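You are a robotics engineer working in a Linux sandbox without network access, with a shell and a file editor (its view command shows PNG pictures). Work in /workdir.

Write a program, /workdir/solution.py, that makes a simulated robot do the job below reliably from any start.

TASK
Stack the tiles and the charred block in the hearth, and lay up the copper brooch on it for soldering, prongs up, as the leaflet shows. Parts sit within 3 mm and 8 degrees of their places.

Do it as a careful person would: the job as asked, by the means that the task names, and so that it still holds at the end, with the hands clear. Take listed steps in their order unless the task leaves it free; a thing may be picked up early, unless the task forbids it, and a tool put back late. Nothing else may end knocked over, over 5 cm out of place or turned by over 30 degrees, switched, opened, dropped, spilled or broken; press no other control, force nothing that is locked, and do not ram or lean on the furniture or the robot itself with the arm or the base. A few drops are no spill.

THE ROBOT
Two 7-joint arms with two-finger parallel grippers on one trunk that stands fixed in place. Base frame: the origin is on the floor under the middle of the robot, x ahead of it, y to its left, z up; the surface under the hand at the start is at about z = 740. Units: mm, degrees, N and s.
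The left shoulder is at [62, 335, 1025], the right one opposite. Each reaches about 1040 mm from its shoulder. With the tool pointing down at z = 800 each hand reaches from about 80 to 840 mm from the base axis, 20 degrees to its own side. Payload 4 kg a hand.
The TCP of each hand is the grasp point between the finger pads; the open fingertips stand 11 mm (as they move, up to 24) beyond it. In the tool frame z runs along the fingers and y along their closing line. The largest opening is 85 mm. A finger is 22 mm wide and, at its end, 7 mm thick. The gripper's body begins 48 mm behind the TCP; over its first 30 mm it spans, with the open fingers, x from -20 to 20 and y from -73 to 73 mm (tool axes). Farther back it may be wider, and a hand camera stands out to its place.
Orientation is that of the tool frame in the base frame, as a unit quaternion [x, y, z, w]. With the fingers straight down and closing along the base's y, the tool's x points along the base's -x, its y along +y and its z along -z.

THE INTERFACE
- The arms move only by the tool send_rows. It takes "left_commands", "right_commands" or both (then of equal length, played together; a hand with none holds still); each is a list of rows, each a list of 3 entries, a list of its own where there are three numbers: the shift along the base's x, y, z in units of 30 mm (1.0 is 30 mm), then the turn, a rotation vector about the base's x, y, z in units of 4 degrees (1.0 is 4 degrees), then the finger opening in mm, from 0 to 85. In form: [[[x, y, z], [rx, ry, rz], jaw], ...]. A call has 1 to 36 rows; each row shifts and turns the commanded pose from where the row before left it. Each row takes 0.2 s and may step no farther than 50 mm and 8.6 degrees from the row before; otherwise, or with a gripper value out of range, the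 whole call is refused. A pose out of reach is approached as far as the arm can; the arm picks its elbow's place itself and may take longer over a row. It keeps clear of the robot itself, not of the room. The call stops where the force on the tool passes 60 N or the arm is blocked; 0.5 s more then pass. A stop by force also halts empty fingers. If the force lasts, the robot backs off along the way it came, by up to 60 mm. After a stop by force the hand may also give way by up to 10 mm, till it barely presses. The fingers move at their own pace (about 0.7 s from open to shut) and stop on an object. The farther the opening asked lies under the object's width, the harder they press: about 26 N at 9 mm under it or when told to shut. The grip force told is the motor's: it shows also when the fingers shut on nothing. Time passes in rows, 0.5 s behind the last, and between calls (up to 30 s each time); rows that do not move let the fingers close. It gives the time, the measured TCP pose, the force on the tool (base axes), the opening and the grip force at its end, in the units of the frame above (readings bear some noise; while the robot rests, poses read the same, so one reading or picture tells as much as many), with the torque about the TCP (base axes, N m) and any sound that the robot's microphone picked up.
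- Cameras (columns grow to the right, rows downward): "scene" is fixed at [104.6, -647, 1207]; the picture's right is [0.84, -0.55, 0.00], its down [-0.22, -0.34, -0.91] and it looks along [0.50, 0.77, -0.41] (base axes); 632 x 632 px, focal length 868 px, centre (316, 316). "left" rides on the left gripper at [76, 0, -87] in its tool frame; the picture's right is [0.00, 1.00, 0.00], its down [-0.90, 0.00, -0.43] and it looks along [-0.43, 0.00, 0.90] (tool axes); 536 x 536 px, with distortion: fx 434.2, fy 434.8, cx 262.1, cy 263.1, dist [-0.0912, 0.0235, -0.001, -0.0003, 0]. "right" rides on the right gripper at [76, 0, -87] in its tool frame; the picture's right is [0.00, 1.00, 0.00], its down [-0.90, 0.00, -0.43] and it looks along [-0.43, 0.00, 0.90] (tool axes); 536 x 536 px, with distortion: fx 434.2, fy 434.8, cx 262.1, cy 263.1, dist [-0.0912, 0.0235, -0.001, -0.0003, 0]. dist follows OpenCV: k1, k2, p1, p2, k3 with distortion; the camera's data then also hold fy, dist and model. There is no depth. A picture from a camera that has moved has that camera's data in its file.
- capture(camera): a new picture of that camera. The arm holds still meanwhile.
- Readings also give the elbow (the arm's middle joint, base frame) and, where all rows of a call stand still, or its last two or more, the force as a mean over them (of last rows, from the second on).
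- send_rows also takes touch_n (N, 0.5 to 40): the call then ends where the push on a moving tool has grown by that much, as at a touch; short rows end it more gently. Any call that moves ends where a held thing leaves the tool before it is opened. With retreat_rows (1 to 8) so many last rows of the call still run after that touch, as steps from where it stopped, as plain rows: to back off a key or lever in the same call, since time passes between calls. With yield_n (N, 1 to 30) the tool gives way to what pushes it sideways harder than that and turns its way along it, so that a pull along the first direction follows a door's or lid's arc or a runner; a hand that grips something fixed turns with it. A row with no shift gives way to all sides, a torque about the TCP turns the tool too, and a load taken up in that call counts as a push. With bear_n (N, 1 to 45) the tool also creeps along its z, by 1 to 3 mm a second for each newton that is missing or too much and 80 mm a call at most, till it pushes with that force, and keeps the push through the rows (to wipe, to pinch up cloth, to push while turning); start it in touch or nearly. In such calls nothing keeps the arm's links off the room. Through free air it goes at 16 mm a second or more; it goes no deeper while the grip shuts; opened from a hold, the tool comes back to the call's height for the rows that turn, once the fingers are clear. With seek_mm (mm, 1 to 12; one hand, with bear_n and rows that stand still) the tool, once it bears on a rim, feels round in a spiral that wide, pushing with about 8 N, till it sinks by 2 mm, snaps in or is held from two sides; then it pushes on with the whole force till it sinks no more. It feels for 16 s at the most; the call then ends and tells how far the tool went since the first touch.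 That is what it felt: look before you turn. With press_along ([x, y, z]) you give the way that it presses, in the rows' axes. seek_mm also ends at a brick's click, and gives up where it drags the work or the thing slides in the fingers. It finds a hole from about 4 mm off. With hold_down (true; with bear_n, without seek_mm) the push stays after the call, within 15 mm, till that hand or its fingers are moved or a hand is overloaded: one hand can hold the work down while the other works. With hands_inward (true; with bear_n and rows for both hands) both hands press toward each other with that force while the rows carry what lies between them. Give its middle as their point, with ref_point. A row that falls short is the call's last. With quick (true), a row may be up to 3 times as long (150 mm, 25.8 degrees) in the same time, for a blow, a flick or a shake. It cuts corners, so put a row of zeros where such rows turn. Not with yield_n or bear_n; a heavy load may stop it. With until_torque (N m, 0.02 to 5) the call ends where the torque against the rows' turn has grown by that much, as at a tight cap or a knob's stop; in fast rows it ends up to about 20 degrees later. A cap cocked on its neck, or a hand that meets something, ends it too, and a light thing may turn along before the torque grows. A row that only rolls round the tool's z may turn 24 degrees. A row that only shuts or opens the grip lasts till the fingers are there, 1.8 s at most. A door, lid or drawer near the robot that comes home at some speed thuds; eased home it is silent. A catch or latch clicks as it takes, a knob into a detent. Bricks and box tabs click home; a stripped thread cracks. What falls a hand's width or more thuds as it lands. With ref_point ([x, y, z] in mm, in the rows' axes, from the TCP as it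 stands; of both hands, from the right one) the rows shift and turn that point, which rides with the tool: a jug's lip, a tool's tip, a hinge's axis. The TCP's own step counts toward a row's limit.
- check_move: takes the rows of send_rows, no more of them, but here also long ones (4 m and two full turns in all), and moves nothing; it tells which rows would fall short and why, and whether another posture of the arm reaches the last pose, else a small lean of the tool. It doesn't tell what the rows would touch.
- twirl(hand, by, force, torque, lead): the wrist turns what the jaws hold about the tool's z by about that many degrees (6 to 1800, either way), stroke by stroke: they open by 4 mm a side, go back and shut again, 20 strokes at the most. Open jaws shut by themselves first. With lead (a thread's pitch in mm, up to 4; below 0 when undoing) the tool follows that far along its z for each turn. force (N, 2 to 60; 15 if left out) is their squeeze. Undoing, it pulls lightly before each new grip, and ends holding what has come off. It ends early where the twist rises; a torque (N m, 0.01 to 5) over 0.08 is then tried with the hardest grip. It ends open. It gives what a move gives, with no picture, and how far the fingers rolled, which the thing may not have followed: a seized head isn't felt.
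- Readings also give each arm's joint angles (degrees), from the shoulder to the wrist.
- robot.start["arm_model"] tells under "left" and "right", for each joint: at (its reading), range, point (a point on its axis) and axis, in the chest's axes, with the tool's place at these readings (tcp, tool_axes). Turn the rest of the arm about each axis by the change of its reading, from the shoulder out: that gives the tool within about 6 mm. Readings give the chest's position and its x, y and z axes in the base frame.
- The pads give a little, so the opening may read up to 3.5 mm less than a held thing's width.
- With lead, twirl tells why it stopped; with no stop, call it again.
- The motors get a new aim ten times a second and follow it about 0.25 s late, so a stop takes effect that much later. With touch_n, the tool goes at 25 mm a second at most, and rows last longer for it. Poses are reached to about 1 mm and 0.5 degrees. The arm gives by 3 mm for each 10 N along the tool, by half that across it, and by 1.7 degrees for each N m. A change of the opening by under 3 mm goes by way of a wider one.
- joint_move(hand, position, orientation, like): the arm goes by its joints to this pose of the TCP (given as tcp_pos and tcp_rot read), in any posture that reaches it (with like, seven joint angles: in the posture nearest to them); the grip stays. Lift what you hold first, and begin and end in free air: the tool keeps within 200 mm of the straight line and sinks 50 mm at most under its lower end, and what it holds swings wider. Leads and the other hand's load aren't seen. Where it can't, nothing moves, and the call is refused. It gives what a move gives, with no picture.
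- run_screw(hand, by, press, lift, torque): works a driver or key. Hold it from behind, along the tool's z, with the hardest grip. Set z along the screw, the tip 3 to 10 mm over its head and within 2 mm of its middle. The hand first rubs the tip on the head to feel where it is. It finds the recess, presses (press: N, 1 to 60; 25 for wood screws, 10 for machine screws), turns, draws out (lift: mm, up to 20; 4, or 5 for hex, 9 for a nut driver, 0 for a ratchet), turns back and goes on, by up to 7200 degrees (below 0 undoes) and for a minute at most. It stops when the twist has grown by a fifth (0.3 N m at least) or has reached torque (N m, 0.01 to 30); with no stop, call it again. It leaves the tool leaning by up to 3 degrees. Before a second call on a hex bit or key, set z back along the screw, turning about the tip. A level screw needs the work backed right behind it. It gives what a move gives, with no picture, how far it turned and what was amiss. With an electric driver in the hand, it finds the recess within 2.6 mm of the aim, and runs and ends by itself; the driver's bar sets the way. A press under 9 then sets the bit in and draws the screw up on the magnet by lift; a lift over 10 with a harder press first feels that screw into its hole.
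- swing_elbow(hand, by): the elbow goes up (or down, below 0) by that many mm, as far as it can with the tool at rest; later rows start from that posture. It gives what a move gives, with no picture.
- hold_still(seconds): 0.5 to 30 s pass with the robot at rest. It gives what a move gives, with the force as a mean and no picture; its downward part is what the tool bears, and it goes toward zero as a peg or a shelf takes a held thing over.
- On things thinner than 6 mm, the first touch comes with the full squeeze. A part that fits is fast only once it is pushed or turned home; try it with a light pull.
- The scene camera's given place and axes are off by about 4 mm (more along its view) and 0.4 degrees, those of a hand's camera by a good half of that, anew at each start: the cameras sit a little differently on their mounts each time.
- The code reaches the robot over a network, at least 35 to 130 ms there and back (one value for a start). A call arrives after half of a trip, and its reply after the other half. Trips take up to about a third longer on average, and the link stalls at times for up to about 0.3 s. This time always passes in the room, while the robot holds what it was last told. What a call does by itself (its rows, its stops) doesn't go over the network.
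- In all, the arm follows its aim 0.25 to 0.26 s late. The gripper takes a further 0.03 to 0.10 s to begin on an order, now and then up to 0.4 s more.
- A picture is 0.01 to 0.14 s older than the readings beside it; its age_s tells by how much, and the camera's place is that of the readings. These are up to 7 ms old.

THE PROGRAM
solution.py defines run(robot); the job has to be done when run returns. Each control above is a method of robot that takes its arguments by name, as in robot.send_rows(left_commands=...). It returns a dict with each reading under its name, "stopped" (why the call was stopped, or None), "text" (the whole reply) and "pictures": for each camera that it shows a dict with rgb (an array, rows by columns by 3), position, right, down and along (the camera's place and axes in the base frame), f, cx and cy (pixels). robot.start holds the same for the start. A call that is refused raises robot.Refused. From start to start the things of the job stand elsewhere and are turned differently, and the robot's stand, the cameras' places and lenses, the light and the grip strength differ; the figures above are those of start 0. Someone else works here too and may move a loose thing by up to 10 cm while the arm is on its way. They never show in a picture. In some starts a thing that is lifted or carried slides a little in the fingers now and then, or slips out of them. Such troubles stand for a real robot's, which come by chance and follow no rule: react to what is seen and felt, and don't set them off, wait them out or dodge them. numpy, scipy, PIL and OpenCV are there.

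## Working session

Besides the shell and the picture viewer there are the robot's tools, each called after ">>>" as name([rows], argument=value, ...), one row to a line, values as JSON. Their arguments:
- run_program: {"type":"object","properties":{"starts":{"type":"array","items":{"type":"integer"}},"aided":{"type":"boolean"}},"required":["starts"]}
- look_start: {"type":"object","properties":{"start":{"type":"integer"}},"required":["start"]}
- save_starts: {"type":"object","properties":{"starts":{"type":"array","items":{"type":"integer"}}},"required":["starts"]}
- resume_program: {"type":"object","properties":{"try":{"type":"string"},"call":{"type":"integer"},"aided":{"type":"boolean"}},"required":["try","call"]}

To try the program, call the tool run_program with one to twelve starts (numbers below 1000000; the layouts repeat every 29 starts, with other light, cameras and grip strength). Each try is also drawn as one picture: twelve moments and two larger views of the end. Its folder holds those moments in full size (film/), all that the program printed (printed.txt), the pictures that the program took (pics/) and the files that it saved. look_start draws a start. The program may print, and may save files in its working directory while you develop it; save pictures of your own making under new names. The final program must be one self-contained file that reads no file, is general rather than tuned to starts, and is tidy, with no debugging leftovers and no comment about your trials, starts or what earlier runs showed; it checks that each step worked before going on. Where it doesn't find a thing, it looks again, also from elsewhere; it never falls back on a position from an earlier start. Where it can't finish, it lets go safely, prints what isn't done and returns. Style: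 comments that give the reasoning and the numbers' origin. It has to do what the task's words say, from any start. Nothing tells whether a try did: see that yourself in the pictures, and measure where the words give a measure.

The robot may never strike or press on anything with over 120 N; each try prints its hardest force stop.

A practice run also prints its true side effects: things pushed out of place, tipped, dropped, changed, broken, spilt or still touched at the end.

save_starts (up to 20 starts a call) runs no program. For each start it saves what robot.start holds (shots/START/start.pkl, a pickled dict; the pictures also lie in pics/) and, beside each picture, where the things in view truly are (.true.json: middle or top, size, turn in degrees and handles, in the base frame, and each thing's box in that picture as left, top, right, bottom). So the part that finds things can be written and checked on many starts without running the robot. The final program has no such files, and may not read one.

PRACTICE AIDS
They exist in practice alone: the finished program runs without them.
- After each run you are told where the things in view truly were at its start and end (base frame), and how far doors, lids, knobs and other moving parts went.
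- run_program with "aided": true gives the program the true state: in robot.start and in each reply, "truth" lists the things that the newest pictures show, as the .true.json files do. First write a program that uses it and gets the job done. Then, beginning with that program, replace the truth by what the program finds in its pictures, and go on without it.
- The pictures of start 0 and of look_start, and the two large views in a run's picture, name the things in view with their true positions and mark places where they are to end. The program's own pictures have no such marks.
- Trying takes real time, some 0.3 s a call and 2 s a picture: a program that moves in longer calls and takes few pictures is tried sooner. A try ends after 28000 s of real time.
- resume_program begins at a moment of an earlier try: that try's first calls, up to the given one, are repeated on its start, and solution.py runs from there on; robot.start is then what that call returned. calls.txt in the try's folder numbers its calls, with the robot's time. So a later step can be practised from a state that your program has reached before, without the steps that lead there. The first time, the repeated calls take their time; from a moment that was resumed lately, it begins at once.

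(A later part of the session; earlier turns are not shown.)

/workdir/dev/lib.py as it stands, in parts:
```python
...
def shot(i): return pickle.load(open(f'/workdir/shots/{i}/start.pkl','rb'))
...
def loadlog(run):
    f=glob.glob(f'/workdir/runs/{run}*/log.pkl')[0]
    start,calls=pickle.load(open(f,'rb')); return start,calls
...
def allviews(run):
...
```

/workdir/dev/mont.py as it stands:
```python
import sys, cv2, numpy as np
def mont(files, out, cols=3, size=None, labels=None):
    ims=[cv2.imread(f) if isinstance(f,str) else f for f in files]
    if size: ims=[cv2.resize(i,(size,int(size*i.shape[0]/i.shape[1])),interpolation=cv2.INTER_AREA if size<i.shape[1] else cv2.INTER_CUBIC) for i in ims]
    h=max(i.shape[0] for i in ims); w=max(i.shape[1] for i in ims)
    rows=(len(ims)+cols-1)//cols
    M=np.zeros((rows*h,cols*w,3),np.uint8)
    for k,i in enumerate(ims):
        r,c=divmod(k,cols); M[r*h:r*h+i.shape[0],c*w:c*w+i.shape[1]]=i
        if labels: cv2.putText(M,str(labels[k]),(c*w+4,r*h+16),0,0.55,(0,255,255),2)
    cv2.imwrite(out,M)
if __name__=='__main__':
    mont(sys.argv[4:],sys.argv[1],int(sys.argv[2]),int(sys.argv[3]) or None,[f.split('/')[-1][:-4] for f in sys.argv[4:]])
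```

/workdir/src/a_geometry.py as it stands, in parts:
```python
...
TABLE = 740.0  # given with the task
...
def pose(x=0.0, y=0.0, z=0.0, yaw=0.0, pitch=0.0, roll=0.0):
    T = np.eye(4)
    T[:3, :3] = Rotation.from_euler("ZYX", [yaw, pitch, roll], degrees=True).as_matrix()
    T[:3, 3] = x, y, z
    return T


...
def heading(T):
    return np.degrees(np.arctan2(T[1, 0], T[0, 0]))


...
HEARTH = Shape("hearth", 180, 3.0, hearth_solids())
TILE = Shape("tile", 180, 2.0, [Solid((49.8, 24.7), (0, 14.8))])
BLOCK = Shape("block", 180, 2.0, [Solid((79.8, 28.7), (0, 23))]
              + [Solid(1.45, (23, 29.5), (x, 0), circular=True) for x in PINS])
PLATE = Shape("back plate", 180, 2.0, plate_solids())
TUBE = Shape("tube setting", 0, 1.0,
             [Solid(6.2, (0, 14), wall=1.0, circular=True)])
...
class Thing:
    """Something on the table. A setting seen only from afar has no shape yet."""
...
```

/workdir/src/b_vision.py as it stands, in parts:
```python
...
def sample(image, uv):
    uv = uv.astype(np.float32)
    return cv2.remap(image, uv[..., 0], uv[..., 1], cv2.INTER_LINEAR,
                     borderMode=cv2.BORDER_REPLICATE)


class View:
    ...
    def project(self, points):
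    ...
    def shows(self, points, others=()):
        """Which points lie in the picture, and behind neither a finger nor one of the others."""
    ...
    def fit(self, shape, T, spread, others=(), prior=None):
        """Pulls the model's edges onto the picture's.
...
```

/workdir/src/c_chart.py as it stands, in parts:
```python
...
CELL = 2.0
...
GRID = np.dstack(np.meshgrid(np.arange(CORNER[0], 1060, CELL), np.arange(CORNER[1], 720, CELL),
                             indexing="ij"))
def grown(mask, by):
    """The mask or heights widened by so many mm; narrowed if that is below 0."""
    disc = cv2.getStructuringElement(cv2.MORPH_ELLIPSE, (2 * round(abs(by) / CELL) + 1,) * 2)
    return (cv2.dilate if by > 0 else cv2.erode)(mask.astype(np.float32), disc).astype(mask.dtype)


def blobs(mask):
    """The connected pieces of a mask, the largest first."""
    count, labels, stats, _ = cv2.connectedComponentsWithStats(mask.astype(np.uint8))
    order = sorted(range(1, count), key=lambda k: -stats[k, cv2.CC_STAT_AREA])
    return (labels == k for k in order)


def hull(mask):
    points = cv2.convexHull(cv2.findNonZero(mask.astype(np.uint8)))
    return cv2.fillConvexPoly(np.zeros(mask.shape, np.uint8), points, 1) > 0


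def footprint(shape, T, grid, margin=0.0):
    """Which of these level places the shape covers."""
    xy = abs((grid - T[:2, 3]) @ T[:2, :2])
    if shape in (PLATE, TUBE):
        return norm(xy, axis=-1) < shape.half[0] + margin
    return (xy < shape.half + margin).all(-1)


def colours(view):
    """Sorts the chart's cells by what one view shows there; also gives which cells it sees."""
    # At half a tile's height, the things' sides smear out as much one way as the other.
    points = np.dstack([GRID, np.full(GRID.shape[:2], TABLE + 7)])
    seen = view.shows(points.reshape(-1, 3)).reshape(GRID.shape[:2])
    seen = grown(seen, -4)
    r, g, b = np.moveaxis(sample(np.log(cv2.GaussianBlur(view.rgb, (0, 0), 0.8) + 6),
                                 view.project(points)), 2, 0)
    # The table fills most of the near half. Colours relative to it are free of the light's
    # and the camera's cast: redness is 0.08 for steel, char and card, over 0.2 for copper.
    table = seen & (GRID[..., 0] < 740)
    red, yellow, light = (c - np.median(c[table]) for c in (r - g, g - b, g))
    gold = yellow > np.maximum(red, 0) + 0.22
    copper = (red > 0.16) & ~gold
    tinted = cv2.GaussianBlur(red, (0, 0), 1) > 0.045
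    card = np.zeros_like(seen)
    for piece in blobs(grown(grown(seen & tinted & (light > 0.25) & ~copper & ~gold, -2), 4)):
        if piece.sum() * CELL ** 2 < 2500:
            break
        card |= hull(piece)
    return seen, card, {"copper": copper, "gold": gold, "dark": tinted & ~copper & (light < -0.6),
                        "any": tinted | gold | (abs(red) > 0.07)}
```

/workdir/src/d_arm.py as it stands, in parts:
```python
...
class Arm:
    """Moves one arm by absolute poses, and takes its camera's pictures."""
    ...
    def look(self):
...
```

View /workdir/view/a.png

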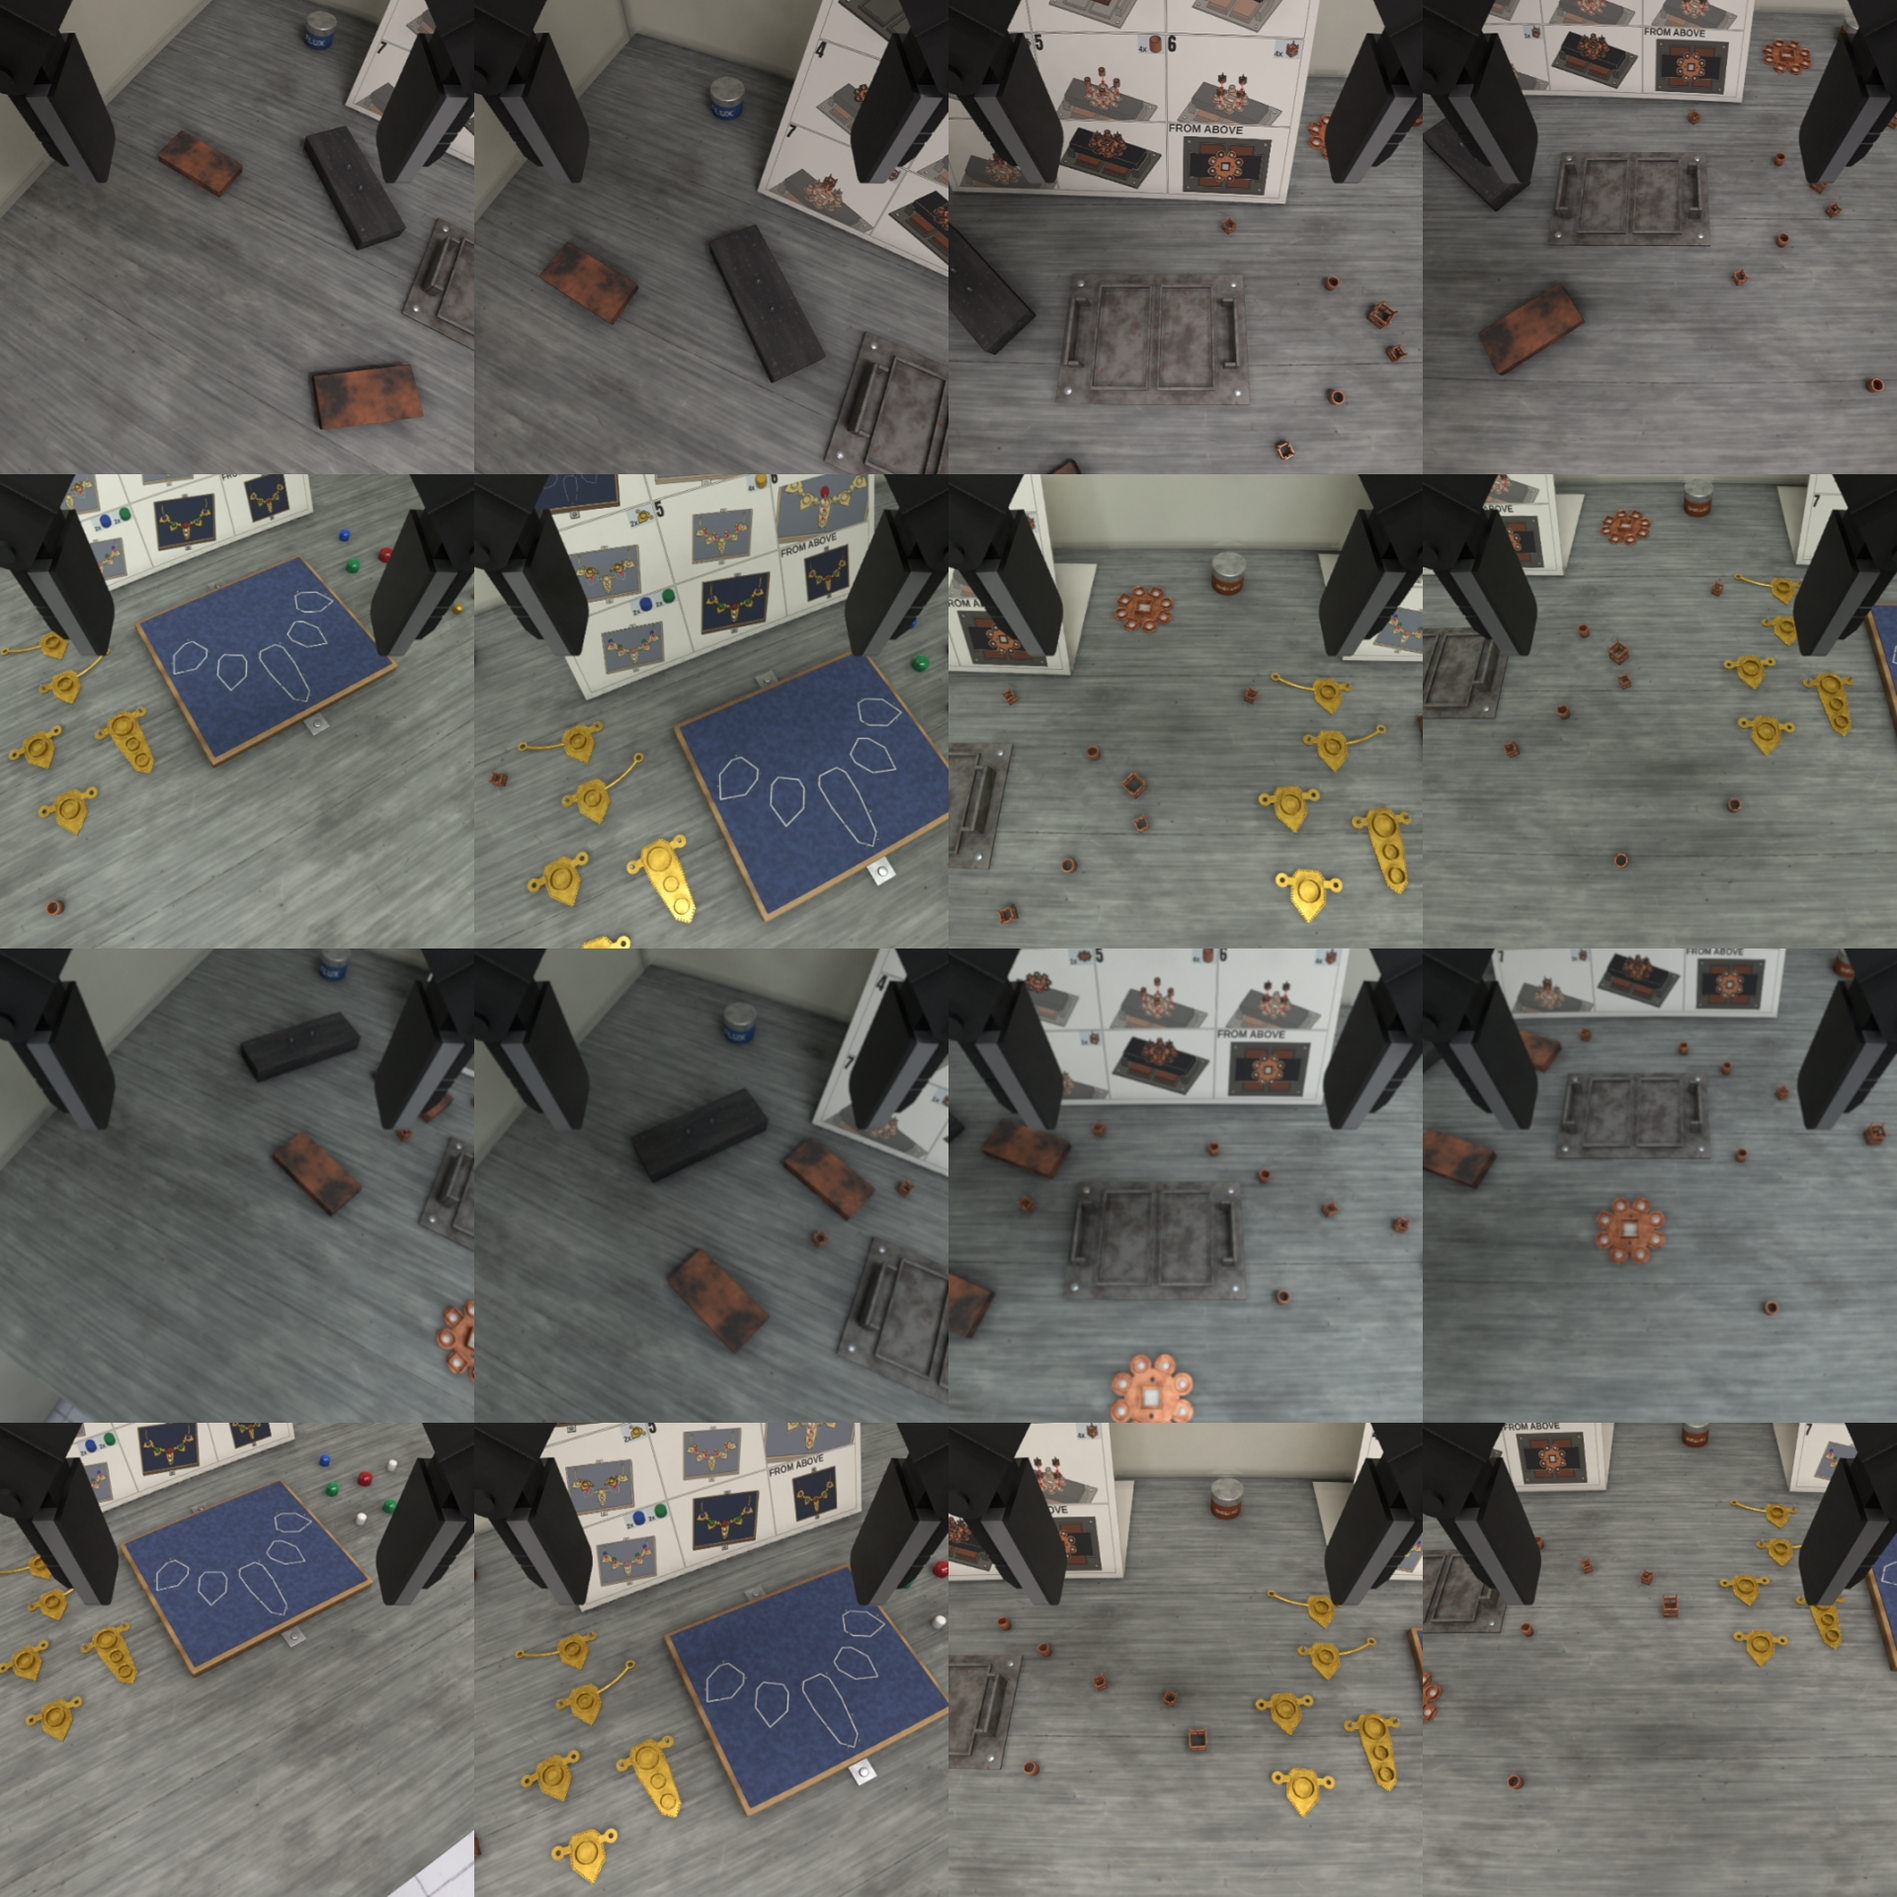

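```bash
cd /workdir && python - <<'EOF'
s=open('src/c_chart.py').read()
a=s.index('def colours')
s=s[:a]+'''def colours(view, others):
    """What one view shows in the chart's cells: a mask for each colour, and the cells it sees."""
    # At half a tile's height, the things' sides smear out as much one way as the other.
    points = np.dstack([GRID, np.full(GRID.shape[:2], TABLE + 7)])
    seen = grown(view.shows(points.reshape(-1, 3), others).reshape(GRID.shape[:2]), -4)
    r, g, b = np.moveaxis(sample(np.log(cv2.GaussianBlur(view.rgb, (0, 0), 0.8) + 6),
                                 view.project(points)), 2, 0)
    # The table fills most of the near half. Colours relative to it are free of the camera's
    # cast: redness is 0.03 on card and walls, 0.04 on char, 0.06 on steel, over 0.2 on copper.
    table = seen & (GRID[..., 0] < 740)
    red, yellow, light = (c - np.median(c[table]) for c in (r - g, g - b, g))
    gold = yellow > np.maximum(red, 0) + 0.22
    copper = (red > 0.16) & ~gold
    grey = (cv2.GaussianBlur(red, (0, 0), 1.5) > 0.017) & ~copper & ~gold
    tall = np.zeros_like(seen)
    pale = seen & grey & ((light > 0.3) | (cv2.GaussianBlur(yellow, (0, 0), 3) > 0.06))
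    for piece in blobs(grown(grown(pale, -2), 4)):
        if piece.sum() * CELL ** 2 < 3000:
            break
        tall |= filled(piece)
    return seen, {"tall": tall, "copper": copper, "gold": gold, "steel": grey,
                  "char": grey & (light < -0.45), "other": copper | (red < -0.08)}


def best_match(image, shape):
    """Where the shape's footprint best fits the image: (score, pose); 1 is a perfect fit."""
    size = int(norm(shape.half) / CELL) + 6
    patch = np.dstack(np.mgrid[-size:size + 1, -size:size + 1]) * CELL
    best = (0.0, None)
    for yaw in [0] if shape is PLATE else range(0, 180, 4):
        inside, wide = (footprint(shape, pose(yaw=yaw), patch, margin) for margin in (0, 8))
        rim = wide & ~inside
        score = cv2.filter2D(image, -1, inside / inside.sum() - 0.7 * rim / rim.sum(),
                             borderType=cv2.BORDER_CONSTANT)
        cell = np.unravel_index(score.argmax(), score.shape)
        if score[cell] > best[0]:
            best = score[cell], pose(*GRID[cell], TABLE, yaw)
    return best


def chart(views, wanted, known):
    """Looks for the wanted large things and for settings, leaving out the known things.

    Gives what it found, and the heights of all else that stands on the table.
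    """
    masks = [colours(view, known) for view in views]
    bare = [seen & ~grown(mask["tall"], 4) for seen, mask in masks]
    share = {name: (sum(b & mask[name] for b, (_, mask) in zip(bare, masks))
                    / np.maximum(sum(bare), 1)).astype(np.float32) for name in masks[0][1]}
    for thing in known:
        for image in share.values():
            image[footprint(thing.shape, thing.T, GRID, 4)] = 0
    colour = {HEARTH: "steel", BLOCK: "char", TILE: "copper", PLATE: "copper"}
    found = []
    for shape in wanted:
        score, T = best_match(share[colour[shape]], shape)
        if score > 0.45:
            found.append(Thing(shape, T))
            for image in share.values():
                image[footprint(shape, T, GRID, 8)] = 0
    for piece in blobs(share["copper"] > 0.5):
        cells = GRID[piece]
        if len(cells) * CELL ** 2 < 50:
            break
        if np.ptp(cells, axis=0).max() < 38:  # the large setting, smeared; a jar is wider
            found.append(Thing(None, pose(*cells.mean(0), TABLE)))
            share["other"][grown(piece, 6)] = 0
    # Leaflets face the robot and rise by 1.6 mm for each mm behind their foot. A side wall
    # runs along x, so the same rule makes it tall at once. Gold parts are flat, jars 55 mm.
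    tall = grown(grown(sum(bare) == 0, -6), 6) & np.any([s & m["tall"] for s, m in masks], axis=0)
    heights = np.where(np.cumsum(tall, axis=0) > 0, 1.6 * CELL * np.cumsum(tall, axis=0), 0)
    heights = np.maximum(heights, 12.0 * (share["gold"] > 0.5))
    heights = np.maximum(heights, 55.0 * grown(grown(share["other"] > 0.5, -4), 12))
    return found, heights.astype(np.float32)

'''
a=s.index('def hull'); b=s.index('def footprint')
s=s[:a]+'''def filled(mask):
    """The mask with its holes and bays of up to 100 mm closed."""
    wide = cv2.distanceTransform((~mask).astype(np.uint8), cv2.DIST_L2, 5) < 50 / CELL
    return cv2.distanceTransform(wide.astype(np.uint8), cv2.DIST_L2, 5) >= 50 / CELL - 1


'''+s[b:]
open('src/c_chart.py','w').write(s)
EOF
cat >> dev/lib.py <<'EOF'
def mosaic(views):
    pts=np.dstack([GRID,np.full(GRID.shape[:2],TABLE+3)]); best=np.full(GRID.shape[:2],1e9); im=np.zeros(GRID.shape[:2]+(3,),np.uint8)
    for v in views:
        d=np.where(grown(v.shows(pts.reshape(-1,3)).reshape(best.shape),-4),norm(pts-v.T[:3,3],axis=2),2e9); k=d<best
        im[k]=sample(cv2.GaussianBlur(v.rgb,(0,0),.7),v.project(pts))[k][:,::-1]; best=np.minimum(best,d)
    return im
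def drawchart(views,found,heights):
    im=mosaic(views); h=heights>0
    im[h]=im[h]*.6+.4*cv2.applyColorMap(np.clip(heights+30,0,255).astype(np.uint8),cv2.COLORMAP_TURBO)[h]
    for t in found:
        m=footprint(t.shape or TUBE,t.T,GRID,0 if t.shape else 8); im[m&~grown(m,-2)]=(0,255,0) if t.shape else (255,0,255)
    return im[::-1,::-1].copy()
EOF
cat > /tmp/t.py <<'EOF'
exec(open('/workdir/dev/lib.py').read())
ims=[]
for run in('007_start18','007_start13','007_start1/','007_start19'):
    V=allviews(run); t=time.time()
    found,heights=chart(V,[HEARTH,BLOCK,PLATE,TILE,TILE],[]); print(time.time()-t,[(t.shape and t.shape.name,t.T[:2,3].round().tolist(),round(heading(t.T))) for t in found])
    ims.append(drawchart(V,found,heights))
mont(ims,'view/a.png',2,900)
EOF
sed -i "s#f=glob.glob(f'/workdir/runs/{run}\*/log.pkl')\[0\]#f=glob.glob(f'/workdir/runs/{run}/log.pkl')[0]#" dev/lib.py; python /tmp/t.py
```

```text
2.7710154056549072 [('hearth', [610.0, 168.0], 92), ('block', [662.0, 376.0], 48), ('back plate', [872.0, -68.0], 0), ('tile', [444.0, 266.0], 124), ('tile', [600.0, 556.0], 84), (None, [853.0, 246.0], 0), (None, [632.0, -72.0], 0), (None, [993.0, 154.0], 0), (None, [995.0, 254.0], 0), (None, [964.0, 279.0], 0), (None, [831.0, 255.0], 0), (None, [819.0, 230.0], 0), (None, [738.0, 86.0], 0), (None, [740.0, -202.0], 0), (None, [862.0, -547.0], 0), (None, [590.0, -82.0], 0), (None, [808.0, 371.0], 0), (None, [502.0, 42.0], 0), (None, [1003.0, 422.0], 0), (None, [667.0, -25.0], 0), (None, [548.0, -12.0], 0), (None, [855.0, 219.0], 0), (None, [1050.0, 123.0], 0), (None, [963.0, 375.0], 0), (None, [441.0, -202.0], 0), (None, [385.0, -87.0], 0), (None, [837.0, 273.0], 0), (None, [983.0, -385.0], 0), (None, [818.0, 213.0], 0), (None, [1039.0, -426.0], 0), (None,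 [891.0, -527.0], 0), (None, [849.0, -400.0], 0), (None, [798.0, 397.0], 0), (None, [835.0, -417.0], 0)]
2.8440120220184326 [('hearth', [658.0, 166.0], 88), ('block', [762.0, 494.0], 140), ('back plate', [498.0, 166.0], 0), ('tile', [590.0, 392.0], 68), ('tile', [772.0, 334.0], 72), (None, [625.0, -139.0], 0), (None, [799.0, 244.0], 0), (None, [671.0, -109.0], 0), (None, [696.0, 318.0], 0), (None, [1019.0, 349.0], 0), (None, [770.0, 101.0], 0), (None, [691.0, -29.0], 0), (None, [888.0, 193.0], 0), (None, [733.0, 43.0], 0), (None, [593.0, 34.0], 0), (None, [413.0, 19.0], 0), (None, [1053.0, -389.0], 0), (None, [903.0, -416.0], 0)]
2.93561053276062 [('hearth', [706.0, 70.0], 88), ('block', [812.0, 266.0], 92), ('back plate', [496.0, -32.0], 0), ('tile', [522.0, 152.0], 116), ('tile', [844.0, 92.0], 88), (None, [965.0, 120.0], 0), (None, [701.0, -195.0], 0), (None, [714.0, -74.0], 0), (None, [828.0, -132.0], 0), (None, [938.0, 77.0], 0), (None, [629.0, 193.0], 0), (None, [546.0, -217.0], 0), (None, [621.0, -204.0], 0), (None, [998.0, -33.0], 0), (None, [612.0, 114.0], 0), (None, [991.0, -108.0], 0), (None, [506.0, -133.0], 0), (None, [549.0, -149.0], 0), (None, [950.0, 67.0], 0), (None, [938.0, -105.0], 0)]
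2.8711366653442383 [('hearth', [608.0, -34.0], 88), ('block', [622.0, 168.0], 92), ('back plate', [708.0, -220.0], 0), ('tile', [694.0, 352.0], 48), ('tile', [840.0, 220.0], 100), (None, [876.0, -80.0], 0), (None, [985.0, -32.0], 0), (None, [988.0, -205.0], 0), (None, [574.0, -242.0], 0), (None, [861.0, -104.0], 0), (None, [738.0, -381.0], 0), (None, [698.0, -62.0], 0), (None, [692.0, -352.0], 0), (None, [578.0, -279.0], 0), (None, [486.0, -12.0], 0), (None, [414.0, -240.0], 0), (None, [507.0, -115.0], 0), (None, [498.0, 80.0], 0), (None, [990.0, -122.0], 0), (None, [806.0, 96.0], 0), (None, [842.0, -246.0], 0)]
```

View /workdir/view/a.png

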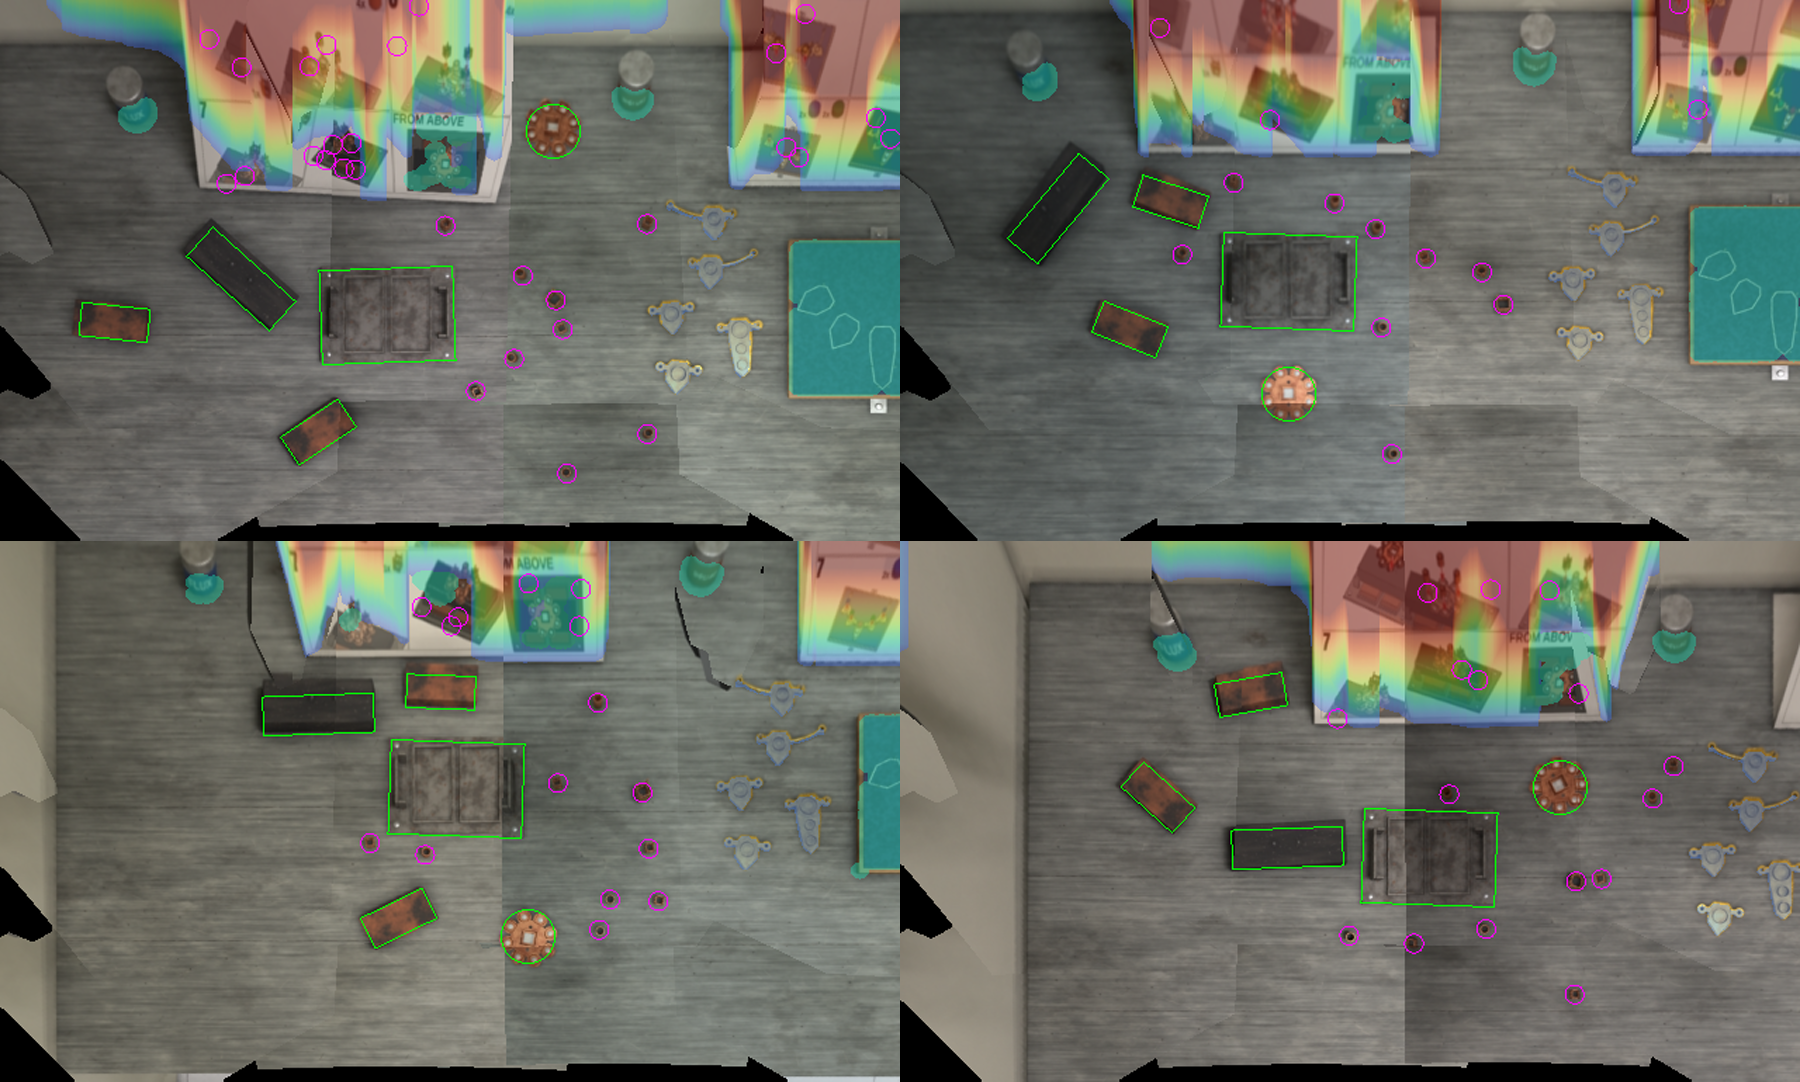

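```bash
cd /workdir && python - <<'EOF'
s=open('src/c_chart.py').read()
a=s.index('def filled'); b=s.index('def footprint')
s=s[:a]+'''def behind(pale):
    """All that lies in or behind a large pale area, bridging the 130 mm wide prints on it."""
    card = np.zeros(pale.shape, np.uint8)
    for piece in blobs(grown(grown(pale, -2), 6)):
        if piece.sum() * CELL ** 2 < 2500:
            break
        card[grown(piece, -4)] = 1
    card = cv2.morphologyEx(card, cv2.MORPH_CLOSE, np.ones((1, int(130 / CELL)), np.uint8))
    return np.cumsum(card, axis=0) > 0


'''+s[b:]
a=s.index('    tall = np.zeros_like(seen)'); b=s.index('def best_match')
s=s[:a]+'''    card = behind(seen & ~copper & ~gold & (light > 0.2) & (light + 15 * tint > 0.7))
    return seen, {"card": card, "copper": copper, "gold": gold, "steel": grey,
                  "char": grey & (light < -0.45), "other": copper | (red < -0.08)}


'''+s[b:]
s=s.replace('''    grey = (cv2.GaussianBlur(red, (0, 0), 1.5) > 0.017) & ~copper & ~gold
''','''    tint = cv2.GaussianBlur(np.minimum(red, 0.06), (0, 0), 1.5)
    grey = (tint > 0.017) & ~copper & ~gold
''')
a=s.index('    masks = [colours'); b=s.index('    colour = {HEARTH')
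s=s[:a]+'''    seen, masks = zip(*(colours(view, known) for view in views))

    def vote(name, voters):
        ayes = sum(voter & mask[name] for voter, mask in zip(voters, masks))
        return (ayes / np.maximum(sum(voters), 1)).astype(np.float32)

    # A leaflet hides different ground in each view; only its foot is the same in all.
    leaflet = np.cumsum(grown(vote("card", seen) > 0.7, -2), axis=0) > 0
    bare = [s & ~grown(mask["card"] | leaflet, 4) for s, mask in zip(seen, masks)]
    share = {name: vote(name, bare) for name in masks[0]}
    for thing in known:
        for image in share.values():
            image[footprint(thing.shape, thing.T, GRID, 4)] = 0
'''+s[b:]
a=s.index('    # Leaflets face'); b=s.index('    heights = np.maximum(heights, 12.0')
s=s[:a]+'''    # Leaflets rise by 1.6 mm for each mm behind their foot; gold parts are flat; jars are 55 mm.
    heights = 1.6 * CELL * np.cumsum(grown(leaflet, 4), axis=0)
'''+s[b:]
s=s.replace("range(0, 180, 4)","range(0, 180, 5)")
open('src/c_chart.py','w').write(s)
EOF
cat > /tmp/t.py <<'EOF'
exec(open('/workdir/dev/lib.py').read())
ims=[]
for run in('007_start18','007_start13','007_start1','007_start19'):
    V=allviews(run); t=time.time()
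    found,heights=chart(V,[HEARTH,BLOCK,PLATE,TILE,TILE],[]); print(round(time.time()-t,1),len(found),end='; ')
    ims.append(drawchart(V,found,heights))
class R: pass
for i in range(29):
    r=R(); r.start=shot(i); r.capture=lambda camera:r.start
    V=[Arm(r,h).look() for h in('left','right')]
    found,heights=chart(V,[HEARTH,BLOCK,PLATE,TILE,TILE],[]); ims.append(drawchart(V,found,heights))
mont(ims,'view/a.png',5,400,[18,13,1,19]+list(range(29)))
EOF
python /tmp/t.py
```

```text
2.6 16; 2.5 15; 2.5 15; 2.6 14; 
```

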